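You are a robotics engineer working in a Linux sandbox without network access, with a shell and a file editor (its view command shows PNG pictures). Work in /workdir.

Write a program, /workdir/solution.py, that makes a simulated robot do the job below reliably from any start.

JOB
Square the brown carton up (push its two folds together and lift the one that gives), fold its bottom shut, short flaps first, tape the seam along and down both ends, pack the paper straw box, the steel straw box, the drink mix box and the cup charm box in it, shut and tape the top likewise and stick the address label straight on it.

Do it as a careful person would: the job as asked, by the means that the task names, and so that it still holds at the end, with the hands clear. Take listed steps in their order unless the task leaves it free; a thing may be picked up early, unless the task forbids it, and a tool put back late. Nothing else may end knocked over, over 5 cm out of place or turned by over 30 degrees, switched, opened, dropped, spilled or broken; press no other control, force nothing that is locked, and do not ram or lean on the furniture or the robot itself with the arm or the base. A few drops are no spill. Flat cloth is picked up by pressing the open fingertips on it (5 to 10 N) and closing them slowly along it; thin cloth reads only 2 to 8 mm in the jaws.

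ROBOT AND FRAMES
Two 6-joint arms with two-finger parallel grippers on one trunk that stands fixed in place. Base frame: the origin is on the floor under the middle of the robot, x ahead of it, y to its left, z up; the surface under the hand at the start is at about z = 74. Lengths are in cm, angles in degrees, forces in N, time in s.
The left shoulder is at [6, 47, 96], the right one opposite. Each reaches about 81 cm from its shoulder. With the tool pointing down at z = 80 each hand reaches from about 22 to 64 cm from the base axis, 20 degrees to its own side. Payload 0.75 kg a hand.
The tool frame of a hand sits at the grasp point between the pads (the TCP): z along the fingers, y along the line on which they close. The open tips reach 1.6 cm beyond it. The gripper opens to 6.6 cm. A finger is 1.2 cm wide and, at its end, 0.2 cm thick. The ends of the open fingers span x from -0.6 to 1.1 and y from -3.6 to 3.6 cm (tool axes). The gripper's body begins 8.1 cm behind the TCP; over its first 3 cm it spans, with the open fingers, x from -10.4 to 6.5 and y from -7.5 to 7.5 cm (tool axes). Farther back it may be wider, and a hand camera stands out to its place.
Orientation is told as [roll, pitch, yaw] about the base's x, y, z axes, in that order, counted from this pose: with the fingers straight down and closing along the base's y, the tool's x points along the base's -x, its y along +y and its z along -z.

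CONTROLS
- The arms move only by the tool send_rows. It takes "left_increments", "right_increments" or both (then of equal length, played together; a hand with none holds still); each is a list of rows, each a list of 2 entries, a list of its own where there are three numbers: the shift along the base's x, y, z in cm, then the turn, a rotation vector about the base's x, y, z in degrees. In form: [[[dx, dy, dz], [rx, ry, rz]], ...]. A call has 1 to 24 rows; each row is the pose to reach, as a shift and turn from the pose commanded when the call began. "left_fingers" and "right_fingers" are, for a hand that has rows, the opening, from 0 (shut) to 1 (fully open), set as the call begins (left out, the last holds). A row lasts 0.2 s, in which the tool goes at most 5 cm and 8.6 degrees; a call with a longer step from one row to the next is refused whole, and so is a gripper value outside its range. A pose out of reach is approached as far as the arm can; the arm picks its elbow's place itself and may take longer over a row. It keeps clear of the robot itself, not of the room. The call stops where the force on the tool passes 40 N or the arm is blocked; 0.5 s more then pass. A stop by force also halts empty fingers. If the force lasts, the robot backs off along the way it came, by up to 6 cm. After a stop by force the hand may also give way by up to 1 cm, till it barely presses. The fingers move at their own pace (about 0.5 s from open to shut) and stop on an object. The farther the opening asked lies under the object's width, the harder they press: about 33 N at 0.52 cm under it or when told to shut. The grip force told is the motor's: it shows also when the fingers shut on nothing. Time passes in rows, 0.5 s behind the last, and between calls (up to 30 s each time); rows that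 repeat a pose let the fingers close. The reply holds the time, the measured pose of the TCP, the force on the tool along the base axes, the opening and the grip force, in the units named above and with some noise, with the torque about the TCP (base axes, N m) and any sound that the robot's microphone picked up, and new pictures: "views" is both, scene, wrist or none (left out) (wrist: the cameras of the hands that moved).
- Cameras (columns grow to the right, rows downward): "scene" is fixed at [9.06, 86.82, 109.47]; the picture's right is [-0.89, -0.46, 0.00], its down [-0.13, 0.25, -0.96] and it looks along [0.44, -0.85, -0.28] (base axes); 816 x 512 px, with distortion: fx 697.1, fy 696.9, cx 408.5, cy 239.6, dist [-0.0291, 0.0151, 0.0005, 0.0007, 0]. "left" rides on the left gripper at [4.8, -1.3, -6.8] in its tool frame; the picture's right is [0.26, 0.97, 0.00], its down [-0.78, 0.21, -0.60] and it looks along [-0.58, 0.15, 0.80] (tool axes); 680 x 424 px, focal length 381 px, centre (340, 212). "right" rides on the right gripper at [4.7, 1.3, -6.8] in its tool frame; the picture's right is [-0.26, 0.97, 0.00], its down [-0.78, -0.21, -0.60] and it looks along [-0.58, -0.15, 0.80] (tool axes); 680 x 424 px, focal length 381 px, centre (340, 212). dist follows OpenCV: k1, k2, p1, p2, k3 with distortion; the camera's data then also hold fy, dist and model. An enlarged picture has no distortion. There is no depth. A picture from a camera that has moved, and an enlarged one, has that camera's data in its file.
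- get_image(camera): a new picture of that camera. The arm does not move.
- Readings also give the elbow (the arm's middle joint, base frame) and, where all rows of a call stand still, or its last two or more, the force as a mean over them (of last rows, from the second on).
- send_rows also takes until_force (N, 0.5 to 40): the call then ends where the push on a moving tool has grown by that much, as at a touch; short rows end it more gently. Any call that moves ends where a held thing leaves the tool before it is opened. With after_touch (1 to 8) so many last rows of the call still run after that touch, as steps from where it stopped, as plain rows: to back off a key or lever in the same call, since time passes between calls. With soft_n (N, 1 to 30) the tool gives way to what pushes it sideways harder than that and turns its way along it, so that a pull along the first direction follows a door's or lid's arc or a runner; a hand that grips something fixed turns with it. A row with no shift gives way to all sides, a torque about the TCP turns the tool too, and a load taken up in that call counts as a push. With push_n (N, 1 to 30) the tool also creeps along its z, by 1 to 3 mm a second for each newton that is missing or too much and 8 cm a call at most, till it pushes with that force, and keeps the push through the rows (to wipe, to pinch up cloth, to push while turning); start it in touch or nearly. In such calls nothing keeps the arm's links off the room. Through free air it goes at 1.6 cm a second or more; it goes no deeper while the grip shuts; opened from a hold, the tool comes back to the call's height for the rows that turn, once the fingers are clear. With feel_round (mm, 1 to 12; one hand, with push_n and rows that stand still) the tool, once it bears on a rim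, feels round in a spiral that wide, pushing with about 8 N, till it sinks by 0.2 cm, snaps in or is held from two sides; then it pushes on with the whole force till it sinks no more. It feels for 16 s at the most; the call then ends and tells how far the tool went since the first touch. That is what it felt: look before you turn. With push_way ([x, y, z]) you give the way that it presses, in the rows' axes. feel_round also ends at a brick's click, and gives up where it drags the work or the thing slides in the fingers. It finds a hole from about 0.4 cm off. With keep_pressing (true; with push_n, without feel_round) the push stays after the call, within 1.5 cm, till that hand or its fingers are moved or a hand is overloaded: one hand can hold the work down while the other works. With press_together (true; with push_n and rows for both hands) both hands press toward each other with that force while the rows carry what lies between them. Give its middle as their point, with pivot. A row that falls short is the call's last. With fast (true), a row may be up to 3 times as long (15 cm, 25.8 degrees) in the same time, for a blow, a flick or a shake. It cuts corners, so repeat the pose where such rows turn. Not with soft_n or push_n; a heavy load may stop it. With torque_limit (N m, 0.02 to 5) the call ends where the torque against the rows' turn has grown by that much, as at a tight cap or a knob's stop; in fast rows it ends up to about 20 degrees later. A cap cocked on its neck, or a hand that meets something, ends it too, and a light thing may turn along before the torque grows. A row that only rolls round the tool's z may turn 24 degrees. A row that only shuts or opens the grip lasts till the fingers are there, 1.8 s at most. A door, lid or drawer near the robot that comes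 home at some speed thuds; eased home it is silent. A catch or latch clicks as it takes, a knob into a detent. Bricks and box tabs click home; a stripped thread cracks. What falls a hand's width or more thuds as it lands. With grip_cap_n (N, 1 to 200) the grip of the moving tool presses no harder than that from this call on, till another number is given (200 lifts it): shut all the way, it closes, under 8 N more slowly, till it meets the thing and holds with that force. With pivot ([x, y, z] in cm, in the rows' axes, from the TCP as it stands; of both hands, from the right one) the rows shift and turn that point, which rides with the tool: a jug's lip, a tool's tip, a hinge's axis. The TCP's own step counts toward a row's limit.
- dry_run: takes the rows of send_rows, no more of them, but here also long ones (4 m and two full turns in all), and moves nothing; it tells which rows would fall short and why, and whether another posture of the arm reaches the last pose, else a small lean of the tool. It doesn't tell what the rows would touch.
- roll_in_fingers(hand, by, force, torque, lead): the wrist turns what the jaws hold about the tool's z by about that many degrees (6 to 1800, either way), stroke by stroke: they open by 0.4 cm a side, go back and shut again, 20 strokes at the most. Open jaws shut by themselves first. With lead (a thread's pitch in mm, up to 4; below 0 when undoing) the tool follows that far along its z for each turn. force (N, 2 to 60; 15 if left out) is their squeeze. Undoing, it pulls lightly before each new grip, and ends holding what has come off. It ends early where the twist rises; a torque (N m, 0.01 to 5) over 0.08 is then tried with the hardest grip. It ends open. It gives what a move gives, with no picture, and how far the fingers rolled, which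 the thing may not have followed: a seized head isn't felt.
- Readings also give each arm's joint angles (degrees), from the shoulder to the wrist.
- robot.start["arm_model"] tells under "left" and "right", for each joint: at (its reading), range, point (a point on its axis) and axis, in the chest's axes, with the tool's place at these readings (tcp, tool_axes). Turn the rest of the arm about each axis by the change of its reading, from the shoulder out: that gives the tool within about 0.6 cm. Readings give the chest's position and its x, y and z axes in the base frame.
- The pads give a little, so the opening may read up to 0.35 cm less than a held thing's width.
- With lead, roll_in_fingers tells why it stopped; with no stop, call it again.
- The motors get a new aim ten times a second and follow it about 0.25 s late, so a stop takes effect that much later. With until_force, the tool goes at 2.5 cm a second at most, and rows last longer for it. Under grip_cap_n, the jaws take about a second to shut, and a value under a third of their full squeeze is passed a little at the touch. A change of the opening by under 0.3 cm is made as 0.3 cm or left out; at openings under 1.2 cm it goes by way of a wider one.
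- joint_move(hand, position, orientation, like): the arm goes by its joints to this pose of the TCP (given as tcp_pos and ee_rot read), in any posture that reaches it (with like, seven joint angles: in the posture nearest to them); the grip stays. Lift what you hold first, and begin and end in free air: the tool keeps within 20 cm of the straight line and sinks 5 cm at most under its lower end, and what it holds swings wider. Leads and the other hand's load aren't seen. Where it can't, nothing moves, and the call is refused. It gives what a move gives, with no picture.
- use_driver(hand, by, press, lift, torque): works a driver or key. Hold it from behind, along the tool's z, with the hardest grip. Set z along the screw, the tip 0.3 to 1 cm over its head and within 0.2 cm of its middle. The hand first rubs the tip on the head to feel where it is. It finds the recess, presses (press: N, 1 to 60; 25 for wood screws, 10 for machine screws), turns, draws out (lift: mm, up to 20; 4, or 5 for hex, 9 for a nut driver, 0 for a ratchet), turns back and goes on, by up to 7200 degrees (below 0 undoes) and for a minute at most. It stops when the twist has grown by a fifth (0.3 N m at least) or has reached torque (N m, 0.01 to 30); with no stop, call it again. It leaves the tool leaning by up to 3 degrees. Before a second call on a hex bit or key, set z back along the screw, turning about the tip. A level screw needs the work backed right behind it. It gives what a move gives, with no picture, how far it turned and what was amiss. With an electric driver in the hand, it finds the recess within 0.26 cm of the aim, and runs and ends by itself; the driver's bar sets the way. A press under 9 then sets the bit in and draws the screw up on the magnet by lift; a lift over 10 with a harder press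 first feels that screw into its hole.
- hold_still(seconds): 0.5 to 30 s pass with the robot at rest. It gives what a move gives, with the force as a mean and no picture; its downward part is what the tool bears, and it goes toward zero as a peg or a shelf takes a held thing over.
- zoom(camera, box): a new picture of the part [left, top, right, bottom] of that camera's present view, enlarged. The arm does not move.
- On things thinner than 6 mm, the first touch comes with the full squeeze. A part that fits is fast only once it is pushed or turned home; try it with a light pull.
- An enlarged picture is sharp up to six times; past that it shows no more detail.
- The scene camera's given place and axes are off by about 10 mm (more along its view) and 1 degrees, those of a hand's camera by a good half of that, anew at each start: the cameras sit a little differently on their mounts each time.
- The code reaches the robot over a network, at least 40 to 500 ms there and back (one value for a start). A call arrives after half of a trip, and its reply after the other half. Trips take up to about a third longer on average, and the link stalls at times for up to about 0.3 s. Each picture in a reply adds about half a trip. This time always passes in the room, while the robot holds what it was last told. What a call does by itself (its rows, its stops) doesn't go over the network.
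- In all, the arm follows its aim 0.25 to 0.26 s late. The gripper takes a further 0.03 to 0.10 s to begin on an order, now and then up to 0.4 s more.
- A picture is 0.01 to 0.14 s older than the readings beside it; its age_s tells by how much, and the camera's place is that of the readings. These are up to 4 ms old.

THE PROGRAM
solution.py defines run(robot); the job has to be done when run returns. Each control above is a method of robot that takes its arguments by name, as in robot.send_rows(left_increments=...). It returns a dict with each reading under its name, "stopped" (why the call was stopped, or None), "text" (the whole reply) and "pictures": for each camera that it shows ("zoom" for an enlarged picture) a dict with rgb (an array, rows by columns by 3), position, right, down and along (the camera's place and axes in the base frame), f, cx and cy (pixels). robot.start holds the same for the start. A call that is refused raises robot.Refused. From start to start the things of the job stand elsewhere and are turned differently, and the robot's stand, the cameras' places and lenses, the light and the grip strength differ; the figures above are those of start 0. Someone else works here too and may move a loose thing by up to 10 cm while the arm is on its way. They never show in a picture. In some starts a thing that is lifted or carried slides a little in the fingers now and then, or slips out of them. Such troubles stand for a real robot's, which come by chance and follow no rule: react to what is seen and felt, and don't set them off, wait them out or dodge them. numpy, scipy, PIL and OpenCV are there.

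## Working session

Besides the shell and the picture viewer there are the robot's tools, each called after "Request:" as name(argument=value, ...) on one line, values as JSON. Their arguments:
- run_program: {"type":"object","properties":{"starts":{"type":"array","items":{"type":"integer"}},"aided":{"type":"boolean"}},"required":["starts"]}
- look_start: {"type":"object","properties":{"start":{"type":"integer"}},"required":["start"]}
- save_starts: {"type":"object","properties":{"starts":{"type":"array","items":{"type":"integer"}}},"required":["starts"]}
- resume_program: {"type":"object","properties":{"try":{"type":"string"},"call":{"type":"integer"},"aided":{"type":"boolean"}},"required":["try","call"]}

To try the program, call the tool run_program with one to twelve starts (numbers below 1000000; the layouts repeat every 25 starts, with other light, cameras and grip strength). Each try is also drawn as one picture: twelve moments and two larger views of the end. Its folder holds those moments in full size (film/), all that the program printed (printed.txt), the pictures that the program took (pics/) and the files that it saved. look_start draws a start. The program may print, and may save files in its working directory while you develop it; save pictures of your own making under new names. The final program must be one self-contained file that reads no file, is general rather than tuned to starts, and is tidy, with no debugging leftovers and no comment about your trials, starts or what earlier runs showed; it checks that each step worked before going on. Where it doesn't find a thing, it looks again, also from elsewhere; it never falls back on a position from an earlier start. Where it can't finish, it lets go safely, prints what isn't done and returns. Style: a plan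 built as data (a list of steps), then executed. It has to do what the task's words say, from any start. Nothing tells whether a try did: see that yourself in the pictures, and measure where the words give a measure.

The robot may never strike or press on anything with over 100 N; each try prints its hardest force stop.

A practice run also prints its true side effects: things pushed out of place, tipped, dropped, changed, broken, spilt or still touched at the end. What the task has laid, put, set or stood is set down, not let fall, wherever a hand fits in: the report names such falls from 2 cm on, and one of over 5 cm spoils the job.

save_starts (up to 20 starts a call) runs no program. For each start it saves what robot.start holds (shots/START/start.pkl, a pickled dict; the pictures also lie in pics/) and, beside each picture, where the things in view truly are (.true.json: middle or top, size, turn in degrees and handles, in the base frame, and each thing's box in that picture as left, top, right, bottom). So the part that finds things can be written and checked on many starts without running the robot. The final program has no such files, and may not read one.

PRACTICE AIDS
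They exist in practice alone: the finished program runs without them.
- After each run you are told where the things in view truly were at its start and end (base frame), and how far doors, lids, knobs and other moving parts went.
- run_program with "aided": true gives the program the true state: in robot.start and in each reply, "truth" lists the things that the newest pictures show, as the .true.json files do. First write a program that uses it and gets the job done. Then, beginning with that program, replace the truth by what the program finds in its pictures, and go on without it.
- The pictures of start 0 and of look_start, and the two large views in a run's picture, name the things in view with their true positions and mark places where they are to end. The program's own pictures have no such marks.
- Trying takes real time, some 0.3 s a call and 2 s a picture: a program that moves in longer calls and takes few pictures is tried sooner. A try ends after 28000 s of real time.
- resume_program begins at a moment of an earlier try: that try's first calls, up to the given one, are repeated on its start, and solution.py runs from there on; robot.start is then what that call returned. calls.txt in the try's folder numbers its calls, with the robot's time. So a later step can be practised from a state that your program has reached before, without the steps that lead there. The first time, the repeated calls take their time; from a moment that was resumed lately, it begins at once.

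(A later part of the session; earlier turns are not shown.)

```bash
cd /workdir && cat dev/p2_sight.py dev/p3_things.py
```

```text
# ---------------------------------------------------------------- fitting block models to pictures

# Hue (degrees in the plane of log colour ratios), its tolerance, and the least strength of each colour.
COLOURS = {"card": (52, 19, 0.19), "orange": (50, 20, 0.42), "red": (3, 18, 0.35), "blue": (-138, 22, 0.3),
           "purple": (-55, 25, 0.13)}
CORNERS = np.array([[a, b, c] for a in (-1, 1) for b in (-1, 1) for c in (-1, 1)], float)
EDGES = [(i, j) for i in range(8) for j in range(i) if np.abs(CORNERS[i] - CORNERS[j]).sum() == 2]


class Block:
    """A box-shaped part of a model, given by two opposite corners in a frame. Colour None only hides things."""

    def __init__(self, frame, low, high, colour):
        low, high = vec(*low), vec(*high)
        self.pose, self.half, self.colour = frame @ Pose((low + high) / 2), np.abs(high - low) / 2, colour


def cast(blocks, origin, rays):
    """For each ray: the index of the block that it meets first (or -1), how far along, and the normal there."""
    first, depth, normal = np.full(len(rays), -1), np.full(len(rays), np.inf), np.zeros((len(rays), 3))
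    for index, block in enumerate(blocks):
        start, way = (origin - block.pose.p) @ block.pose.r, rays @ block.pose.r + 1e-12
        entries, exits = np.sort([(-block.half - start) / way, (block.half - start) / way], axis=0)
        near = entries.max(axis=1)
        met = (near < exits.min(axis=1)) & (near > 0) & (near < depth)
        first[met], depth[met], normal[met] = index, near[met], block.pose.r.T[entries.argmax(axis=1)[met]]
    return first, depth, normal


def ramp(value, low, high):
    return np.clip((value - low) / (high - low), 0, 1).astype(np.float32)


def sample(image, pixels, outside=0.0):
    flat = pixels.reshape(-1, pixels.shape[-2], 2).astype(np.float32)
    return cv2.remap(image, flat, None, cv2.INTER_LINEAR, borderValue=outside).reshape(pixels.shape[:-1])


class Camera:
    """A pinhole camera."""

    def __init__(self, pose, focus, centre):
        self.pose, self.focus, self.centre = pose, focus, centre

    def project(self, points):
        local = (points - self.pose.p) @ self.pose.r
        return self.centre + self.focus * local[..., :2] / np.maximum(local[..., 2:], 0.5)

    def rays(self, pixels):
        return np.column_stack([(pixels - self.centre) / self.focus, np.ones(len(pixels))]) @ self.pose.r.T


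class View:
    """A picture of a hand's camera."""

    def __init__(self, rgb, camera, white=None):
        self.rgb, self.camera = rgb, camera
        log = np.log(cv2.GaussianBlur(self.rgb.astype(np.float32), (0, 0), 1.0) + 8)
        self.light = log.mean(axis=2)
        chroma = log[..., 0] - log[..., 1] + 1j * (log[..., 1] - log[..., 2])
        if white is None:
            grey = chroma[(np.abs(chroma) < 0.25) & (self.light > np.percentile(self.light, 40))]
            white = np.median(grey.real) + 1j * np.median(grey.imag) if grey.size else 0
        self.white = white
        self.strength, self.hue = np.abs(chroma - white), np.angle(chroma - white, deg=True)
        self.bright = np.percentile(self.light, 85)
        dark = (self.light < self.bright - 0.75) & (self.strength < 0.33)
        self.clear = 1 - cv2.morphologyEx(dark.astype(np.float32), cv2.MORPH_OPEN, np.ones((7, 7)))
        self.shares = {}

    def share(self, colour):
        """How much each pixel looks like a colour, from 0 to 1."""
        if colour == "white" and colour not in self.shares:
            paper = cv2.morphologyEx(self.light, cv2.MORPH_CLOSE, np.ones((9, 9)))
            table = np.median(self.light[self.clear > 0])
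            self.shares[colour] = ramp(paper, table + 0.05, table + 0.22) * ramp(self.strength, 0.3, 0.2)
        if colour not in self.shares:
            hue, tolerance, least = COLOURS[colour]
            self.shares[colour] = (ramp(self.strength, 0.6 * least, 1.4 * least)
                                   * ramp(np.abs(wrap(self.hue - hue)), 1.3 * tolerance, 0.8 * tolerance))
        return self.shares[colour]

    def usable(self, colour):
        """Dark patches are taken for the robot and left out, except round the label, which lies on a dark feeder."""
        return np.ones_like(self.clear) if colour == "white" else self.clear

    def slide_score(self, blocks, about, moves):
        """How well the coloured blocks match the picture after each (dx, dy, turn about `about`)."""
        outline = self.camera.project(np.vstack([b.pose @ (CORNERS * b.half) for b in blocks if b.colour]))
        low, high = np.maximum(outline.min(axis=0), -200) - 20, np.minimum(outline.max(axis=0), 900) + 20
        if np.any(high <= low):
            return np.zeros(len(moves))
        cell = max(3.0, np.sqrt(np.prod(high - low) / 900))
        grid = np.stack(np.meshgrid(*(np.arange(a, b, cell) for a, b in zip(low, high))), axis=-1)
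        rays = self.camera.rays(grid.reshape(-1, 2))
        first, depth, _ = cast(blocks, self.camera.pose.p, rays)
        colours = np.array([b.colour or "" for b in blocks] + [""])[first].reshape(grid.shape[:2])
        score, total = np.zeros(len(moves)), 1e-6
        spin = np.exp(1j * np.radians(moves[:, 2:]))
        for colour in set(colours.ravel()) - {""}:
            away, nearest = ndimage.distance_transform_edt(colours != colour, return_indices=True)
            used = (away <= 2).ravel() & ((first < 0) | (colours != "").ravel())
            reach = depth.reshape(away.shape)[tuple(nearest)].ravel()
            points = self.camera.pose.p + rays[used] * reach[used, None]
            flat = ((points[:, 0] - about[0]) + 1j * (points[:, 1] - about[1])) * spin
            moved = np.stack(np.broadcast_arrays(flat.real + about[0] + moves[:, :1], flat.imag + about[1] + moves[:, 1:2],
                                                 points[:, 2]), axis=-1)
            evidence = cv2.blur((2 * self.share(colour) - 1) * self.usable(colour), (int(cell), int(cell)))
            score += sample(evidence, self.camera.project(moved)) @ np.where(away.ravel()[used] == 0, 1.0, -1.0)
            total += used.sum()
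        return score / total

    def edge_matches(self, blocks, camera, reach):
        """Points on the model's visible edges, and the places across the edge where the picture shows them."""
        owner, local, along = [], [], []
        usable = self.usable(blocks[0].colour)
        for index, block in enumerate(blocks):
            for i, j in EDGES if block.colour else ():
                a, b = CORNERS[i] * block.half, CORNERS[j] * block.half
                count = int(np.linalg.norm(b - a) / 0.8)
                owner += [index] * count
                local += [(a + (b - a) * (k + 0.5) / count) / block.half for k in range(count)]
                along += [block.pose.r @ unit(b - a)] * count
        owner, local, along = np.array(owner), np.array(local), np.array(along)
        points = block_points(blocks, owner, local)
        pixels = camera.project(points)
        tangent = camera.project(points + 0.2 * along) - pixels
        length = np.linalg.norm(tangent, axis=1)
        across = tangent[:, ::-1] * vec(1, -1) / (length[:, None] + 1e-9)
        distance = (points - camera.pose.p) @ camera.pose.r[:, 2]
        sides = [cast(blocks, camera.pose.p, camera.rays(pixels + side * across)) for side in (-1.2, 1.2)]
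        (one, near_one, face_one), (two, near_two, face_two) = sides
        names = np.array([b.colour or "hidden" for b in blocks] + [""])
        bent = ((np.abs((face_one * face_two).sum(axis=1)) < 0.8) | (names[one] != names[two])
                | (np.maximum(near_one, near_two) > distance + 2))
        seen = ((np.minimum(near_one, near_two) > distance - 0.6) & ((one == owner) | (two == owner)) & bent
                & (length > 0.3) & (distance > 4) & (names[one] != "hidden") & (names[two] != "hidden")
                & (sample(usable, pixels[None])[0] > 0.5))
        if not seen.any():
            return owner[:0], local[:0], pixels[:0], across[:0], np.zeros(0), 0
        owner, local, pixels, across, one, two = (a[seen] for a in (owner, local, pixels, across, one, two))
        offsets = np.arange(-reach - 3, reach + 4)
        lines = pixels[:, None] + offsets[:, None] * across[:, None]

        def step(profile):
            return (profile[:, 4:-2] + profile[:, 5:-1] - profile[:, 1:-5] - profile[:, 2:-4]) / 2

        shade = np.tanh(np.abs(step(sample(self.light, lines))) / 0.3)
        sign = (names[two] == names[owner]).astype(float) - (names[one] == names[owner])
        response = shade * np.where(sign == 0, 0.6, 0.25)[:, None]
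        for colour in set(names[owner]):
            mine = names[owner] == colour
            change = step(sample(self.share(colour), lines[mine]))
            response[mine] += np.where(sign[mine, None] == 0, -np.abs(change), sign[mine, None] * change)
        response *= ndimage.minimum_filter1d(sample(usable, lines), 7)[:, 3:-3]
        best = (response * np.exp(-0.5 * (offsets[3:-3] / reach) ** 2)).argmax(axis=1).clip(1, 2 * reach - 1)
        before, peak, after = (response[np.arange(len(best)), best + k] for k in (-1, 0, 1))
        found = best - reach + np.clip((after - before) / (2 * np.maximum(2 * peak - before - after, 1e-3)), -1, 1)
        return owner, local, pixels + found[:, None] * across, across, ramp(peak, 0.08, 0.7), np.abs(sign)


def block_points(blocks, owner, local):
    places, axes = np.array([b.pose.p for b in blocks]), np.array([b.pose.r * b.half for b in blocks])
    return places[owner] + np.einsum("nij,nj->ni", axes[owner], local)


def fit_edges(views, build, guess, spread, start=None, reaches=(14, 10, 7, 5, 4, 3)):
    """Fit numbers to pictures. build(numbers) gives each view's camera pose and blocks.

    Returns the numbers, their uncertainty, and the share of the visible outline that the pictures bear out.
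    """
    numbers = guess if start is None else start
    for reach in reaches:
        matches = [view.edge_matches(blocks, camera, reach) for view, (camera, blocks) in zip(views, build(numbers))]

        def misses(values):
            return np.concatenate([((camera.project(block_points(blocks, m[0], m[1])) - m[2]) * m[3]).sum(axis=1)
                                   for (camera, blocks), m in zip(build(values), matches)])

        miss, trust = misses(numbers), np.concatenate([m[4] for m in matches])
        slopes = np.column_stack([(misses(numbers + nudge) - miss) / 0.01 for nudge in np.diag(0.01 * spread)])
        change = np.zeros(len(guess))
        for scale in reach * vec(0.6, 0.4, 0.3, 0.3):
            weight = trust / (1 + ((miss + slopes @ change) / scale) ** 2) ** 2 / 6
            stiffness = slopes.T @ (slopes * weight[:, None]) + np.eye(len(guess))
            change = -np.linalg.solve(stiffness, slopes.T @ (weight * miss) + (numbers - guess) / spread)
        numbers = numbers + change * spread
    outline = np.concatenate([m[5] * np.ones(len(m[4])) for m in matches])
    support = (outline * trust * (np.abs(miss + slopes @ change) < 2)).sum() / (outline.sum() + 4)
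    return numbers, spread * np.sqrt(np.diag(np.linalg.inv(stiffness))), support


def slide(views, blocks, pose, reach, swing):
    """The pose on the table, within a reach and a turn of the given one, at which the blocks match best."""
    pitch = max(0.6, reach / 10)
    shifts = pitch * np.arange(-round(reach / pitch), round(reach / pitch) + 1)
    turns = np.linspace(-swing, swing, 2 * int(np.ceil(swing / 6)) + 1)
    moves = np.stack(np.meshgrid(shifts, shifts, turns), axis=-1).reshape(-1, 3)
    score = sum(view.slide_score(blocks, pose.p, moves) for view in views)
    return slid(pose, moves[np.argmax(score - 1e-4 * np.abs(moves).sum(axis=1))])


def slid(pose, move):
    return pose.turned(turn(Z, move[2]), pose.p) + vec(move[0], move[1], 0)


def place(views, blocks_at, pose, reach=3.0, swing=8.0, shape=(), leeway=()):
    """Find a thing on the table. blocks_at(pose, *shape) is its model; its shape numbers are fitted too."""
    if reach > 6:
        pose = slide(views, blocks_at(pose, *shape), pose, reach, swing)
        reach, swing = 2.0, max(6.0, swing / 2)
    if reach:
        pose = slide(views, blocks_at(pose, *shape), pose, reach, swing)

    def build(numbers):
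        blocks = blocks_at(slid(pose, numbers), *numbers[3:])
        return [(view.camera, blocks) for view in views]

    numbers, _, support = fit_edges(views, build, vec(0, 0, 0, *shape), vec(1.5, 1.5, 6, *leeway), reaches=(10, 7, 5, 3, 3))
    return slid(pose, numbers), numbers[3:], support


# ---------------------------------------------------------------- the carton

LENGTH, WIDTH, HEIGHT, FLAP, BOARD = 21.0, 14.0, 9.6, 7.0, 0.36
WALLS = ("front", "left", "back", "right")
LONG, SHORT = ("front", "back"), ("left", "right")
ENDS = {"bottom": -1, "top": 1}


class Carton:
    """The carton's own frame: x toward its left wall, y toward its back wall, z from its bottom to its top.

    `opening` is the angle between the front and the end walls (0 flat, 90 square); flaps count from
    0 (in line with the wall) to 90 (shut).
    """

    def __init__(self, pose, opening=90.0, flaps=None):
        self.pose, self.opening = pose, opening
        self.flaps = dict(flaps or {(wall, end): 0.0 for wall in WALLS for end in ENDS})

    def wall(self, name):
        """A frame in the middle of the wall's board: x along the wall, y inward, z toward the top."""
        across = vec(-cosd(self.opening), sind(self.opening), 0)
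        middle, along = {"front": (-WIDTH / 2 * across, X), "left": (LENGTH / 2 * X, across),
                         "back": (WIDTH / 2 * across, -X), "right": (-LENGTH / 2 * X, -across)}[name]
        inward = np.cross(Z, along)
        return self.pose @ Pose(middle - inward * BOARD / 2, np.column_stack([along, inward, Z]))

    def flap(self, wall, end, angle=None):
        """A frame in the middle of the flap's crease: x along it, y to the inner face, z to the free edge."""
        sign = ENDS[end]
        crease = Pose(Z * sign * (HEIGHT / 2 - (BOARD if wall in SHORT else 0)), np.diag([sign, 1, sign]))
        return self.wall(wall) @ crease @ Pose(r=turn(X, -(self.flaps[wall, end] if angle is None else angle)))

    def blocks(self):
        parts = []
        for name in WALLS:
            wall, half = self.wall(name), (LENGTH if name in LONG else WIDTH) / 2
            parts.append(Block(wall, (-half, -BOARD / 2, -HEIGHT / 2), (half, BOARD / 2, HEIGHT / 2), "card"))
            half -= BOARD
            parts += [Block(self.flap(name, end), (-half, -BOARD / 2, 0), (half, BOARD / 2, FLAP), "card") for end in ENDS]
        return parts

    def moved(self, pose):
        return Carton(pose, self.opening, self.flaps)


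def flat_carton(pose):
    """The folded carton whose middle lies at a level pose, its top flaps toward that pose's x."""
    return Carton(pose @ Pose((0, 0, 0.6), np.column_stack([Y, Z, X])), 2.0)


# ---------------------------------------------------------------- the tape gun, the goods and the label

GUN_ROLL, GUN_ROLLER, GUN_NOSE = vec(3.15, 0.75, 0), vec(14.1, -5, 0.2), vec(14.5, -5, -2.9)
GUN_REST, GUN_WEIGHT, ROLLER_RADIUS = 2.9, 4.9, 1.25
GOODS = {"steel straw box": (vec(16, 4, 2.4), "blue"), "paper straw box": (vec(16, 4, 3.2), "red"),
         "drink mix box": (vec(7, 4.5, 3.6), "orange"), "cup charm box": (vec(6, 4.5, 3), "purple")}
TRAY_FLOOR = TABLE + 0.4
LABEL, FEEDER_TOP = vec(11.4, 7.6, 0.02), TABLE + 7.5


def disc(frame, radius, low, high, colour):
    half = radius * vec(cosd(15), sind(15)) * 1.01
    return [Block(frame @ level((0, 0, 0), a), (*-half, low), (*half, high), colour) for a in range(0, 180, 30)]


def gun_blocks(pose):
    """The gun lies on its side: x from the handle to the nose, y from the roller to the tape roll."""
    axle = pose @ Pose(GUN_ROLL)
    handle = Block(pose, (-15.3, -2.9, -1.5), (-3.4, -0.75, 1.5), "red")
    return [handle] + disc(axle, 5.5, -2.2, 2.6, "card") + disc(axle, 3.8, -2.3, 2.7, "red")


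def goods_blocks(name, pose):
    size, colour = GOODS[name]
    return [Block(pose, -size / 2, size / 2, colour)]


def label_blocks(pose):
    return [Block(pose, -LABEL / 2, LABEL / 2, "white")]
```

```bash
cd /workdir && cat dev/p4_eyes.py dev/p5_job.py dev/devlib.py dev/off.py dev/b.sh dev/vm.sh
```

```text
# ---------------------------------------------------------------- looking

PARK = {"left": Pose((30, 46, 108), TOOL_DOWN), "right": Pose((30, -46, 108), TOOL_DOWN)}
SIDE = {"left": 1, "right": -1}
OTHER = {"left": "right", "right": "left"}


def heading_of(direction):
    return atand(direction[1], direction[0])


def in_reach(hand, pose):
    """Whether the arm can stand there with room to spare, clear of the trunk."""
    wrist = pose @ vec(0, 0, -HAND_LENGTH)
    return np.linalg.norm(wrist - SHOULDER[hand]) < 58 and wrist[0] > 21


class Eyes:
    """Takes pictures with the hands' cameras and calibrates the arms by them."""

    def __init__(self, rig):
        self.rig, self.white = rig, {}

    def shoot(self, hand):
        arm, picture = self.rig.arms[hand], self.rig.robot.get_image(camera=hand)["pictures"][hand]
        joints = inverse(hand, camera_pose(picture) @ arm.mount.inv(), arm.read_joints)
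        pose = forward(hand, joints + arm.error) @ arm.mount @ arm.mount_error
        view = View(picture["rgb"], Camera(pose, picture["f"], vec(picture["cx"], picture["cy"]) - 0.5), self.white.get(hand))
        view.hand, view.joints = hand, joints
        self.white[hand] = view.white
        return view

    def viewpoints(self, hand, target, heading, dip, distance):
        """Tool poses, with their joint angles, from which the camera sees the target between the open fingers."""
        along = vec(cosd(heading) * cosd(dip), sind(heading) * cosd(dip), -sind(dip))
        for roll in range(0, 360, 20):
            axes = aim(along, vec(-sind(heading), cosd(heading), 0)) @ turn(Z, roll) @ turn(X, -6)
            pose = Pose(target - distance * along, axes) @ self.rig.arms[hand].mount.inv()
            if in_reach(hand, pose):
                for joints in postures(hand, pose):
                    if joint_margin(joints) > 12 and abs(joints[4]) > 25:
                        yield pose, joints

    def look(self, hand, target, heading, dip, distance):
        """A picture from the given side and steepness, or from the nearest to them that the arm can reach."""
        arm = self.rig.arms[hand]
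        easy = heading_of(target - SHOULDER[hand])
        for share in np.linspace(0, 1, 6):
            towards = heading + share * wrap(easy - heading)
            choice = [(np.abs(joints - arm.joints).max() + 200 * (joints[4] < 0), pose) for pose, joints
                      in self.viewpoints(hand, target, towards, dip + share * (50 - dip), distance)
                      if (pose @ HAND_OUTLINE)[:, 2].min() > TABLE + 9]
            if choice:
                self.rig.travel(**{hand: min(choice, key=lambda entry: entry[0])[1]}, gaps={hand: FULL_GAP})
                return self.shoot(hand)
        raise Trouble(f"the {hand} hand cannot get to look there")

    def spread_viewpoints(self, hand, target, count):
        """Viewpoints whose wrist angles differ as much as possible."""
        pool = [(pose, joints) for heading in range(-150, 180, 30) for dip, distance in ((42, 44), (58, 38), (78, 41))
                for pose, joints in self.viewpoints(hand, target, heading, dip, distance)
                if joints[4] > 0 and np.abs(joints[3:]).max() < 125 and pose.p[0] < 58 and pose.p[2] > TABLE + 21
                and (pose @ HAND_OUTLINE)[:, 2].min() > TABLE + 17]
        angles = np.array([joints * vec(1.5, 1.5, 1.5, 1, 1.5, 0.7) for _, joints in pool])
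        picked = [np.argmax(angles[:, 5])]
        while len(picked) < count:
            picked.append(np.argmax(np.linalg.norm(angles[:, None] - angles[picked], axis=2).min(axis=1)))
        return [pool[k][0] for k in sorted(picked, key=lambda k: angles[k, 5])]

    def calibrate(self, pose):
        """Find each arm's joint and camera errors from many views of the flat carton that lies near a pose."""
        views = []
        for hand in HANDS:
            for viewpoint in self.spread_viewpoints(hand, pose.p, 7):
                self.rig.travel(**{hand: viewpoint})
                views.append(self.shoot(hand))
            self.rig.travel(**{hand: PARK[hand]})

        def cameras(numbers):
            errors = dict(zip(HANDS, numbers[:24].reshape(2, 12)))
            for view in views:
                error = errors[view.hand]
                eye = forward(view.hand, view.joints + error[6:]) @ self.rig.arms[view.hand].mount
                yield Camera(eye @ Pose(error[:3], turn(error[3:6])), view.camera.focus, view.camera.centre)

        def build(numbers):
            blocks = flat_carton(slid(pose, numbers[24:])).blocks()
            return [(camera, blocks) for camera in cameras(numbers)]

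        marks = vec((8, 12, 1), (-8, 12, 1), (8, -12, 1), (-8, -12, 1))
        seen = [view.camera.project(slide([view], flat_carton(pose).blocks(), pose, 6, 8) @ marks) for view in views]
        spread = vec(*[0.4, 0.4, 0.8, 0.35, 0.35, 0.35, 0.6, 0.6, 0.6, 2, 2, 2] * 2, 4, 4, 6)

        def misses(numbers):
            points = slid(pose, numbers[24:]) @ marks
            pixels = [camera.project(points) - wanted for camera, wanted in zip(cameras(numbers), seen)]
            return np.concatenate([np.ravel(pixels) / 8, numbers / spread])

        rough = optimize.least_squares(misses, np.zeros(27), loss="soft_l1", x_scale=spread, max_nfev=12).x
        numbers, doubt, support = fit_edges(views, build, np.zeros(27), spread, rough, (20, 14, 10, 7, 5, 3, 3))
        dbg('cal', numbers=numbers, doubt=doubt, support=support, views=views, built=build(numbers))  # DEV
        if support < 0.75:
            raise Trouble("the pictures of the flat carton do not agree")
        for hand, error in zip(HANDS, numbers[:24].reshape(2, 12)):
            self.rig.arms[hand].calibrate(error)
        return slid(pose, numbers[24:])


# ---------------------------------------------------------------- the job

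class Job:
    """What is known of the things, and the steps of the work."""

    def __init__(self, robot):
        self.rig = Rig(robot)
        self.eyes = Eyes(self.rig)
        self.carton = self.gun = self.gun_home = self.label = None
        self.goods = {}

    def search(self, what, hand, blocks_at, pose, sights, reach, swing, least=0.6):
        """Look for a thing from one (heading, dip, distance) after another until it is found."""
        for sight in sights:
            view = self.eyes.look(hand, pose.p, *sight)
            found, _, support = place([view], blocks_at, pose, reach, swing)
            dbg(what, pose=found, support=support, views=[view], built=[(view.camera, blocks_at(found))])  # DEV
            if support > least:
                return found
        raise Trouble(f"the {what} was not found")

    def calibrate(self):
        self.rig.travel(**PARK, gaps=dict(left=FULL_GAP, right=FULL_GAP))
        sights = [(-50, 62, 50), (-70, 55, 52), (-30, 55, 52)]
        rough = self.search("flat carton", "left", lambda pose: flat_carton(pose).blocks(), level((46, -7, TABLE), 0),
                            sights, 20, 36, least=0.25)
        self.carton = flat_carton(self.eyes.calibrate(rough))

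    def survey(self):
        middle = self.carton.pose.p
        self.find_label(level((middle[0] + 9, middle[1] - 24, FEEDER_TOP), 0))
        self.find_gun(level((self.label.p[0] - 9, self.label.p[1] - 17, TABLE + GUN_REST), 0))
        self.gun_home = self.gun
        self.rig.travel(right=PARK["right"])
        for name, (size, _) in GOODS.items():
            self.goods[name] = level((middle[0], middle[1] + 40, TRAY_FLOOR + size[2] / 2), 0)
        self.find_goods(list(GOODS))
        self.rig.travel(left=PARK["left"])

    def find_label(self, near):
        sights = [(20, 70, 36), (0, 55, 34), (50, 60, 38)]
        self.label = self.search("label", "right", label_blocks, near, sights, 14, 30)

    def find_gun(self, near):
        sights = [(0, 78, 38), (-30, 60, 38), (30, 60, 42)]
        self.gun = self.search("tape gun", "right", gun_blocks, near, sights, 14, 36, least=0.95)

    def find_goods(self, names):
        """Find boxes near where they were last seen; a box that glare or a finger hides gets another look."""
        missing = list(names)
        for sight in [(0, 72, 36), (-45, 58, 36), (45, 58, 36), (0, 50, 40)]:
            view = self.eyes.look("left", np.mean([self.goods[name].p for name in missing], axis=0), *sight)
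            for name in list(missing):
                pose, _, support = place([view], partial(goods_blocks, name), self.goods[name], 18, 36)
                dbg(name, pose=pose, support=support, views=[view], built=[(view.camera, goods_blocks(name, pose))])  # DEV
                if support > 0.55:
                    self.goods[name] = pose
                    missing.remove(name)
            if not missing:
                return
        raise Trouble(f"the {missing[0]} was not found")

import pickle, base64, sys, time, io, traceback
np.set_printoptions(precision=2, suppress=True, linewidth=200)
DEV={'truth':{},'n':0,'pics':0}
def T(o): return {t['name'].replace('brown carton ',''):t for t in o.get('truth',[])}
class Tap:
    def __init__(s,robot,n=0): s.r=robot; DEV['n']=n; s.start=robot.start; s.Refused=robot.Refused; DEV['truth'].update(T(robot.start)); DEV['scene']=DEV.get('scene') or {k:v for k,v in robot.start.get('pictures',{}).get('scene',{}).items() if k!='rgb'}; DEV['robot']=s
    def __getattr__(s,name):
        f=getattr(s.r,name)
        def call(**kw):
            DEV['n']+=1; o=f(**kw); DEV['last']=o
            if o.get('truth'): DEV['truth'].update(T(o)); DEV['seen']=o
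            for l in o['text'].split('\n'):
                if name in('send_rows','hold_still','joint_move') and not l.startswith(('time','left_','right_','chest','stops so')) and 'joints allow' not in l and not l.startswith('heard: rip'): print(f"   >> #{DEV['n']}",l[:200])
            return o
        return call
def zoom_at(P,size):
    p=DEV['scene']; d=np.array(P,float)-p['position']; z=d@p['along']; u,v=p['cx']+p['f']*(d@p['right'])/z,p['cy']+p['f']*(d@p['down'])/z; H,W=512,816
    r=min(size/2*p['f']/z,W/2-1); rh=r*H/W; u=np.clip(u,r,W-r); v=np.clip(v,rh,H-rh)
    return DEV['robot'].zoom(camera='scene',box=[int(u-r),int(v-rh),int(u+r),int(v+rh)])
def st(b,tag='',hands=HANDS):
    s=f"{tag} #{DEV['n']}"
    for h in hands:
        a=b.arms[h]; s+=f" | {h[0]} p={a.pose.p.round(1)} e={(a.pose.p-a.goal.p).round(1)} er={np.round(turn_vector(a.pose.r@a.goal.r.T),0)} g={a.gap} m={joint_margin(a.joints):.0f}"
    print(s)
def ck(job,name):
    r=job.rig.robot; job.rig.robot=None; f=io.BytesIO()
    class P(pickle.Pickler):
        def persistent_id(s,o):
            if isinstance(o,type) and globals().get(o.__name__) is o and o.__module__==__name__: return o.__name__
    P(f).dump((job,DEV['scene'])); pickle.dump((DEV['n'],None,f.getvalue()),open(f'ck_{name}.pkl','wb')); job.rig.robot=r; print(f"[ck {name} #{DEV['n']}]")
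RESUME=None
def begin(robot):
    if RESUME is None: return Job(Tap(robot))
    n,_,s=pickle.loads(base64.b64decode(RESUME))
    class U(pickle.Unpickler):
        def persistent_load(s,n): return globals()[n]
    job,DEV['scene']=U(io.BytesIO(s)).load(); job.rig.robot=Tap(robot,n); job.rig.note(robot.start); return job
def overlay(view,camera,blocks,text=''):
    im=cv2.resize(view.rgb,None,fx=1.5,fy=1.5); im[cv2.resize(view.clear,None,fx=1.5,fy=1.5)<.5]//=2
    m=view.edge_matches(blocks,camera,3)
    if len(m[0]):
        for p,t,s in zip(camera.project(block_points(blocks,m[0],m[1])),m[4],m[5]):
            cv2.circle(im,(int(1.5*p[0]+.75),int(1.5*p[1]+.75)),2,(255,0,0) if t<.2 else (0,255,0) if s else (0,255,255),-1)
    cv2.putText(im,text,(6,28),0,.9,(255,255,0),2); return im
def gun_true(t,near,ty=None):
    c=np.array(t['centre']); h=np.array(t['handles'][0])
    def f(w):
        R=turn(w)@near.r; tl=np.degrees(np.arccos(np.clip(R[2,2],-1,1)))
        return np.r_[(c+R@vec(-9.35,-1.83,0.05)-h)/.05,(tl-t['tilt'])/.4,wrap(atand(R[1,0],R[0,0])-t['yaw'])*np.hypot(R[0,0],R[1,0])/.5*(abs(R[2,0])<.9),w/100,(0 if ty is None else (R[:,2]@ty)/.03)]
    return Pose(c,turn(optimize.least_squares(f,np.zeros(3)+.01).x)@near.r)
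def carton_true(t,prior):
    fl=dict(prior.flaps); th=prior.opening
    for w in WALLS:
        for e in ENDS:
            if f'{w} {e} flap' in t: fl[w,e]=t[f'{w} {e} flap']['now']
    for w in ('left','right','back'):
        if f'{w} wall' in t: th=t[f'{w} wall']['now'] if w!='back' else 180-t[f'{w} wall']['now']
    def mk(x): return Carton(Pose(prior.pose.p+x[:3],turn(x[3:6])@prior.pose.r),th,fl)
    def f(x):
        c=mk(x); r=[x*1e-3]
        if 'brown carton' in t: r.append(c.wall('front').p-t['brown carton']['centre'])
        for w in WALLS:
            if f'{w} wall' in t: r.append(c.wall(w).p-t[f'{w} wall']['centre'])
            for e in ENDS:
                d=t.get(f'{w} {e} flap')
                if d: F=c.flap(w,e); r+=[F.p-d['pivot'],F@vec(0,0,3.5)-d['centre']]
        return np.concatenate(r)
    s=optimize.least_squares(f,np.zeros(6)); c=mk(s.x); c.err=np.abs(s.fun).max(); return c
def cs(c):
    return f"p={c.pose.p.round(1)} yaw={c.pose.yaw:.0f} ez={c.pose.r[:,2].round(2)} open={c.opening:.0f} b={[round(c.flaps[w,'bottom']) for w in WALLS]} t={[round(c.flaps[w,'top']) for w in WALLS]}"
def see(prior,tag='',size=55):
    t=T(zoom_at(prior.pose.p,size))
    if t: c=carton_true(t,prior); print('  true',tag,f"#{DEV['n']}",cs(c)); return c
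NAMES={'label':'address label','tape gun':'red tape gun'}
def dbg(tag,views=(),built=(),pose=None,carton=None,support=0,**kw):
    s=f"{tag} #{DEV['n']} sup={support:.2f}"
    if pose is not None:
        s+=f" p={pose.p.round(1)} yaw={pose.yaw:.1f}"; t=DEV['truth'].get(NAMES.get(tag,tag))
        if t: s+=f"  err={(pose.p-t['centre']).round(1)} {wrap(pose.yaw-t['yaw'],90):.1f}"
    if carton is not None:
        s+=' '+cs(carton)
        if DEV.get('seen') and DEV['seen'] is DEV['last']:
            c=carton_true(T(DEV['seen']),carton); s+=f"\n      err={(carton.pose.p-c.pose.p).round(1)} {turn_vector(carton.pose.r@c.pose.r.T).round(0)} true "+cs(c).split('] ',2)[2]
    if 'numbers' in kw: n=kw.pop('numbers'); d=kw.pop('doubt'); s+=f"\n  L{n[:12].round(1)} R{n[12:24].round(1)}\n  doubt {d[[0,1,2,6,7,8,9,10]]} {d[[12,13,14,18,19,20,21,22]]}"
    print(s,*[f'{k}={v}' for k,v in kw.items()])
    if views and tag!='cal': pickle.dump(([(cv2.imencode('.png',v.rgb)[1],v.camera.pose.p,v.camera.pose.r,v.white) for v in views],DEV['truth'],T(DEV.get('seen',{}))),open(f"v{DEV['n']:04d}_{tag.split()[0]}.pkl",'wb'))
    for v,b in zip(views,built):
        DEV['pics']+=1; cv2.imwrite(f"v{DEV['n']:04d}_{DEV['pics']:03d}_{tag.split()[0]}.jpg",overlay(v,*b,f"#{DEV['n']} {tag} {support:.2f}")[:,:,::-1])
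def ik(h,p): q,m=best_posture(h,p if isinstance(p,list) else [p]); return q.round(),round(m)
import glob,json,time
for f in sorted(glob.glob('/workdir/dev/p[0-9]*.py'))+['/workdir/dev/devlib.py']: exec(open(f).read())
def loadpic(path):
    d=json.load(open(path[:-4]+'.json')); d={k:(np.array(v) if isinstance(v,list) else v) for k,v in d.items()}
    d['rgb']=cv2.imread(path)[:,:,::-1].copy(); return d
def campose(p):
    u,_,v=np.linalg.svd(np.column_stack([p['right'],p['down'],p['along']])); return Pose(p['position'],u@v)
def montage(ims,cols,w=520,name='m.png'):
    ims=[cv2.resize(i,(w,int(w*i.shape[0]/i.shape[1])),interpolation=cv2.INTER_AREA) for i in ims]
    while len(ims)%cols: ims.append(ims[0]*0)
    cv2.imwrite('/workdir/'+name,np.vstack([np.hstack(ims[i:i+cols]) for i in range(0,len(ims),cols)])[:,:,::-1])
def loadviews(f):
    V,t,seen=pickle.load(open(f,'rb'))
    return [View(cv2.imdecode(im,1),Camera(Pose(p,r),380.6,vec(339.5,211.5)),w) for im,p,r,w in V],t,seen
#!/bin/bash
# usage: b.sh exp.py [try ckname]
cd /workdir
cat $(ls dev/p[0-9]*.py) dev/devlib.py > solution.py
if [ -n "$2" ]; then python3 - <<P >> solution.py
import base64,pickle,sys
d=open('runs/$2/ck_$3.pkl','rb').read(); print('RESUME=%r'%base64.b64encode(d)); print('resume $2 call',pickle.loads(d)[0],file=sys.stderr)
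P
fi
cat dev/$1 >> solution.py; python3 -m py_compile solution.py; date
#!/bin/bash
# usage: vm.sh rundir cols width pattern [tail n] [head n]
cd /workdir/runs/$1*/ 2>/dev/null || cd /workdir/runs/$1; python3 /workdir/dev/mont.py $2 $3 $(ls v*.jpg | grep -E "$4" | tail -${5:-100} | head -${6:-100})
```

```bash
cd /workdir && cat dev/devlib_old.py | sed -n 95,169p; for e in 6 9 13 15; do echo "=== e$e"; cat dev/e$e.py; done
```

```text
def carry(b,goal,roll,gam=34,lift=5,sq=1.0,dz=0):
    c=b.carton; P=c.pose; ex=P.r[:,0]*np.sign(P.r[1,0]); hold={}
    for h,s in (('left',1),('right',-1)):
        off=turn(ex,-roll/2)@Z; n=s*ex
        axes=aim(-n*cosd(gam)-off*sind(gam),off)
        hold[h]=lambda d,n=n,axes=axes: P.inv()@at_tip(P.p+n*(10.86+d)+dz*Z,axes)
    at=lambda Q,d,up=0:{h:Q@hold[h](d)+up*Z for h in HANDS}
    for h in HANDS: print(h,inverse(h,at(P,0)[h]).round(),inverse(h,at(goal,0)[h]).round())
    b.swing(**at(P,5,12),gaps=dict(left=6,right=6)); b.move(**at(P,2.5),rest=1); b.settle(*HANDS)
    b.move(**at(P,-sq),step=1,rest=2); st(b,'held'); see(b,'held')
    top=max(P.p[2],goal.p[2])+lift
    way=[P+(top-P.p[2])*Z]; end=goal+(top-goal.p[2])*Z
    way+=[way[0].toward(end,k/12) for k in range(1,13)]
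    b.move(**{h:[at(Q,-sq)[h] for Q in way] for h in HANDS},step=2,spin=8); st(b,'rolled'); see(b,'rolled',prior=c.moved(end))
    b.move(**at(goal-.3*Z,-sq),step=1,rest=1); st(b,'down'); see(b,'down')
    b.move(**at(goal,3),step=1.5); b.move(**at(goal,6,14)); return see(b,'free')
def sweep(hand,hold,P0,P1,near=None,n=16):
    a=inverse(hand,P0@hold,near); e=inverse(hand,P1@hold,EASY_POSTURE); out=[]; c=hold.inv().p
    for k in range(1,n+1):
        q=a+(e-a)*k/n; want=P0.p+(P1.p-P0.p)*k/n
        q[:3]=optimize.least_squares(lambda x: forward(hand,np.r_[x,q[3:]])@c-want,q[:3]).x
        out.append(forward(hand,q))
    return out
def take_gun(b,gx=-9.5):
    t=dict(centre=[50.9,-44.6,76.9],yaw=-2); G=level(t['centre'],t['yaw'])
    hold=Pose([gx,-1.83,-0.3],aim(-Z,-X))
    g=(G@hold); g=g.turned(turn(Z,3.5),g.p)
    b.swing(right=g+14*Z); b.move(right=g+5*Z,rest=1,gaps=dict(right=5)); b.settle('right')
    b.move(right=g,step=2,rest=1); b.grip(right=0); st(b,'shut',['right'])
    b.hold=G.inv()@b.right.pose
    nose=G@vec(14.5,-5,-2.9)
    way=[Pose(g.turned(turn(G.r[:,1],a),nose).p,g.r) for a in (15,30,45,55)]
    b.move(right=way,step=1.5,rest=1)
    top=Pose(way[-1].p+12*Z-8*X,g.r)
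    b.move(right=top,step=2,rest=3); b.right.load=(vec(0,0,10),4.9); b.hold=Pose([gx,-1.83,0],turn(Y,-70)@aim(-Z,-X)); rehold(b,'up')
    b.move(right=top.turned(turn(Y,-40),top.p),spin=4,rest=3); rehold(b,'pitch')
def ik(h,p): return best_posture(h,p if isinstance(p,list) else [p])
def gsee(b,tag,P,size=30):
    o=zoom_at(b,P,size); g=gun_true(o,b.right.pose@b.hold.inv(),b.right.pose.r[:,1]); b.carton=c=carton_true(o,b.carton)
    a=b.right; r=(a.pose@b.hold.inv())@ROLLER_
    print(tag,f'#{b.robot.n} e={(a.pose.p-a.goal.p).round(1)} F={a.force.round(0)} tq={a.torque} g={a.gap} lam={None if g is None else round(atand(g.r[2,1],-g.r[2,0]))} roller est',(c.pose.inv()@r).round(1),'true',None if g is None else (c.pose.inv()@(g@ROLLER_)).round(1),cs(c)[:28],'f',[round(c.flaps[w,e]) for e in ENDS for w in LONG])
    new=[k for k in T(o) if k not in getattr(b,'names',set())]; b.names=getattr(b,'names',set())|set(T(o))
    return o
LOG=[]
def logging(b):
    old=Rig.play
    def play(s,*a,**k):
        r=old(s,*a,**k)
        if not r:
            for h,m in s.arms.items(): LOG.append((h,inverse(h,m.sent,m.read_joints),m.read_joints.copy(),m.force.copy(),m.torque.copy()))
            pickle.dump(LOG,open('log.pkl','wb'))
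        return r
    Rig.play=play
def rolling(b,G,force):
    """tool goal for actual gun pose G with the roller pressing with force"""
    tool=G@b.hold; gz=G.r[:,2]
    tq=(np.cross(G@ROLLER_-tool.p,-force)+np.cross(G@vec(3.1,0,0)-tool.p,-4.9*Z))@gz/100
    flex=np.sign(tq)*np.interp(abs(tq),[.3,.8,1.5],[0,5.5,6.3])
    return Push(tool.turned(turn(gz,-flex),tool.p),force,b.hold.inv()@ROLLER_)
def put_gun(b):
    G=level([50.9,-44.6,76.9],-2); nose=G@vec(14.5,-5,-2.9)
    def tilted(a): return G.turned(turn(G.r[:,1],a),nose)
    first=tilted(45)@b.hold; last=G@Pose(b.hold.p*vec(1,1,0)-.3*Z,aim(-Z,-X))
    way=[Pose((tilted(a)@b.hold).p*1,first.toward(last,1-a/45).r) for a in (45,35,25,15,7)]+[last]
    b.move(right=[first+6*Z],spin=5,rest=1); b.move(right=first,step=1.5,rest=1); rehold(b,'nose')
    b.right.load=None
    b.move(right=way,step=1.2,spin=4,rest=2); st(b,'laid',['right']); rehold(b,'laid')
    b.grip(right=5); b.move(right=last+14*Z); print(gst(zoom_at(b,G.p,40)))
def overlay(view,camera,blocks,text=''):
    im=cv2.resize(view.rgb,None,fx=2,fy=2); im[cv2.resize(view.clear,None,fx=2,fy=2)<.5]//=2
    m=view.edge_matches(blocks,camera,3)
    if len(m[0]):
        for p,t,s in zip(camera.project(block_points(blocks,m[0],m[1])),m[4],m[5]):
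            cv2.circle(im,(int(2*p[0]+1),int(2*p[1]+1)),3,(255,0,0) if t<.2 else (0,255,0) if s else (0,255,255),-1)
    cv2.putText(im,text,(6,34),0,1.1,(255,255,0),2); return im
=== e6
def lean(toward,a,cam=None):
    return aim(-Z*cosd(a)+toward*sind(a),-toward if cam is None else cam)
def run(robot):
    b=begin(robot)
    c=b.t0['brown carton']; F=level([*c['centre'][:2],TABLE],c['yaw']+90); v,u,_=F.r.T
    b.carton=carton_true(robot.start,Carton(Pose(F@vec(0,-7,.7),np.column_stack([u,Z,v])),2)); print(cs(b.carton))
    def L(y,z,a): return at_tip(vec(0,y,z),lean(-Y,a))
    def R(y,z,a=22): return at_tip(vec(0,y,z),lean(Y,a))
    def arc(a,r=11.5): return R(-10.5-r*cosd(a),12.5*sind(a)-.3)
    b.swing(left=F@L(13,10,8),right=F@R(-26.5,12),gaps=dict(left=5.3,right=5.3))
    b.move(left=F@L(13,2,8),right=F@R(-26.5,2),rest=1); st(b,'pre'); b.settle(*HANDS); st(b,'settled')
    b.move(left=F@L(13,-.5,8),right=F@R(-26.5,-.3),step=1.5); st(b,'down')
    b.move(left=F@L(8,-.5,8),right=[F@arc(0)],step=1); st(b,'squeeze')
    b.move(right=[F@arc(a) for a in (10,20,35,45)],step=1.5); st(b,'lift'); see(b,'45')
    G=level([43,-3,TABLE],0)
    b.move(left=G@L(9,.5,42),right=G@arc(50),step=1.5,spin=4); st(b,'shift'); see(b,'shift')
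    b.move(right=[G@arc(a) for a in (60,70)],step=1.5,rest=1); st(b,'70'); see(b,'70')
    b.move(left=G@L(13,4,42),right=G@arc(25,16),step=1.5); b.move(left=G@L(13,18,20)); c=see(b,'rest')
    ck(b,'rest')
    W=c.wall('front'); G=level([*W.p[:2],TABLE],W.yaw-90)
    pin=lambda x,z: G@at_tip(vec(x,1,z),lean(unit(vec(1,-.7,0)),45))
    b.move(left=[pin(-14,14),pin(-13,2.5)],gaps=dict(left=3),rest=1); b.settle('left')
    b.move(left=[pin(-9.8,2),pin(-9.8,-.6)],step=1.5,rest=1); st(b,'pin'); see(b,'pin')
    ck(b,'pin')
    def arc2(a): return G@R(-10.5-12*cosd(a)-.9*sind(a),12*sind(a)-.9*cosd(a),35)
    b.move(right=G@R(-26,6,35))
    for top in (90,110,125,140):
        b.move(right=[arc2(a) for a in range(max(30,top-60),top+1,5)],step=1.5,rest=2); st(b,top); see(b,f'at {top}')
        b.move(right=[arc2(a) for a in range(top,top-61,-10)],step=2,rest=2); see(b,'back')
        ck(b,f'o{top}')
=== e9
def run(robot):
    b=begin(robot); c=b.carton
    Fb=c.flap('back','bottom'); ex=c.pose.r[:,0]; out=Fb.r[:,2]
    goal=Pose([39,-6,TABLE+11.8],np.column_stack([Y,X,-Z]))
    along=-out*cosd(45)-ex*sind(45)
    g=Pose(Fb.p+out*6+ex*1,aim(along,-out)); hold=c.pose.inv()@g
    b.swing(left=g-along*7+8*Z,right=at_tip(vec(38,-28,100),lean(Y,30)),gaps=dict(left=4.5)); b.move(left=g-along*6,rest=1); b.settle('left'); st(b,'pre'); print(b.left.read_joints)
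    b.move(left=g,step=2,rest=1,views='wrist'); b.grip(left=0); st(b,'pinch'); see(b,'pinch')
    a=c.pose+8*Z; end=goal+2.5*Z
    way=sweep('left',hold,a,end,b.left.joints)
    for w in way[::3]: print(inverse('left',w).round(),cs(c.moved(w@hold.inv()))[:70])
    b.move(left=[a@hold]+way,step=2,spin=8); st(b,'rolled'); print(b.left.read_joints); see(b,'rolled',prior=c.moved(end))
    b.move(left=(goal-.5*Z)@hold,step=1,rest=1); st(b,'down'); see(b,'down')
    b.grip(left=4); b.move(left=b.left.goal@Pose([0,0,-6])); c=see(b,'free')
    ck(b,'stand')
    def push(h,w,a,r=5):
        F=c.flap(w,'bottom',a); inward=c.wall(w).r[:,1]
        return at_tip(F@vec(0,-.9,r),lean(inward,40))
    b.swing(left=push('left','left',0)+vec(0,4,6),right=push('right','right',0)+vec(0,-4,6),gaps=dict(left=3,right=3))
    b.move(left=push('left','left',-15),right=push('right','right',-15))
    for lo,top in ((0,90),(30,115),(50,140)):
        b.move(right=[push('right','right',a) for a in range(lo,top+1,5)],step=1.5,rest=2); st(b,top,['right']); see(b,f'at {top}',45)
        b.move(right=[push('right','right',a) for a in range(top,top-71,-10)],step=2,rest=2); see(b,'back',45)
=== e13
def run(robot):
    b=begin(robot); c=b.carton; ey=c.pose.r[:,1]
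    def push(w,a,r=5):
        F=c.flap(w,'bottom',a); inward=c.wall(w).r[:,1]
        return at_tip(F@vec(0,-.3,r)+1.3*ey,lean(inward,np.interp(a,[0,90,130],[38,32,22]),-ey))
    both=lambda aa,**k:{h:[push(h,a,**k) for a in aa] for h in HANDS}
    b.move(left=b.left.goal+6*Z)
    b.swing(left=push('left',-30)+vec(0,2,6),right=push('right',-30)+vec(0,-2,6),gaps=dict(left=0,right=0))
    b.move(**both([-20]),rest=1); b.settle(*HANDS)
    for lo,top in ((0,100),(110,130),(140,150)):
        b.move(**both(range(lo,top+1,10)),step=1.5,rest=2); st(b,top); see(b,f'at {top}',45)
    b.note(b.robot.hold_still(seconds=5)); see(b,'held',45)
    b.move(**both(range(150,59,-10)),step=2)
    b.move(left=b.left.goal+vec(0,4,8),right=b.right.goal+vec(0,-4,8)); c=see(b,'rest',45)
    ck(b,'short')
    ex=c.pose.r[:,0]
    def pushl(h,a,r=5):
        w='front' if h=='left' else 'back'; s=1 if h=='left' else -1
        F=c.flap(w,'bottom',a); inward=c.wall(w).r[:,1]
        tw=unit(-s*ex+inward*(.3 if h=='left' else 0))
        return at_tip(F@vec(0,-.7+.4*sind(a),r),lean(tw,45))
    bl=lambda aa:{h:[pushl(h,a) for a in aa] for h in HANDS}
    for h in HANDS: print(h,[inverse(h,pushl(h,a)).round() for a in (-30,90)])
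    b.swing(left=pushl('left',-35)+7*Z,right=pushl('right',-35)+7*Z,gaps=dict(left=0,right=0))
    b.move(**bl([-30]),rest=1); b.settle(*HANDS); st(b,'pre'); see(b,'pre')
    for lo,top in ((-10,30),(40,70),(80,100)):
        b.move(**bl(range(lo,top+1,10)),step=1.5,rest=1); st(b,top); see(b,f'at {top}',45)
    b.note(b.robot.hold_still(seconds=5))
    b.move(**bl(range(100,19,-10)),step=2); b.move(left=b.left.goal+vec(0,8,8),right=b.right.goal+vec(0,-8,8)); see(b,'rest',45)
    ck(b,'long')
=== e15
def run(robot):
    b=begin(robot); c=b.carton; ex,ey,_=c.pose.r.T
    def pinch(h,a,back=0,r=4.6):
        s=1 if h=='left' else -1
        F=c.flap('front' if s>0 else 'back','bottom',a); out=F.r[:,2]
        along=unit(-s*ex-.25*out)
        return Pose(F.p+out*r+s*ex*9.8-along*back,aim(along,-out))
    mid=c.pose@vec(0,2.3,-4.62)
    wedge=lambda D: at_tip(mid-D*Z,aim(-Z,-ey))
    for h in HANDS: print(ik(h,[pinch(h,a) for a in (0,40,80)]))
    b.swing(left=[pinch('left',0,6),pinch('left',40),pinch('left',80)],right=wedge(-9),gaps=dict(left=3.5,right=6.6)); b.settle(*HANDS)
    b.move(left=pinch('left',0),step=2,rest=1); b.grip(left=0)
    b.move(right=wedge(1.5),step=1.5,rest=1)
    b.move(left=[pinch('left',a) for a in range(5,51,5)],rest=1)
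    b.move(right=wedge(-9),step=2)
    b.move(left=[pinch('left',a) for a in range(55,76,5)],rest=1); see(b,'75',45)
    b.swing(right=[pinch('right',0,8)+4*Z,pinch('right',40),pinch('right',80)],gaps=dict(right=3.5)); b.move(right=pinch('right',0,5),rest=1); b.settle('right')
    b.move(right=pinch('right',0),step=2,rest=1); b.grip(right=0); st(b,'pinch')
    b.move(right=[pinch('right',a) for a in range(5,79,5)],rest=12); st(b,'75'); see(b,'75',45)
    b.move(**{h:[pinch(h,a) for a in range(70,44,-5)] for h in HANDS}); b.grip(left=3,right=3)
    b.move(**{h:pinch(h,45,6) for h in HANDS},step=2); b.move(left=b.left.goal+vec(0,5,10),right=b.right.goal+vec(0,-5,10)); c=see(b,'rest',45)
    ck(b,'long')
    take_gun(b)
    ck(b,'gun')
    def holder(head,z,ln=50,y=-5):
        return at_tip(c.pose@vec(y,0,-4.98-z),lean(-ex*sind(head)+ey*cosd(head),ln))
    b.swing(left=[holder(90,8),holder(35,0)],gaps=dict(left=6.6)); b.settle('left')
    b.move(left=holder(90,-.3),step=1.5,rest=1); st(b,'held',['left']); see(b,'held',45)
    b.move(left=[holder(hd,-.5) for hd in (70,50,35)],rest=1); st(b,'turned',['left']); c=see(b,'turned',45)
    ck(b,'held')
    for lam in (0,10,20): print(ik('right',gun_at(c.pose@vec(10.86+1.25,0,-.5),-ex,lam)@b.hold))
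```

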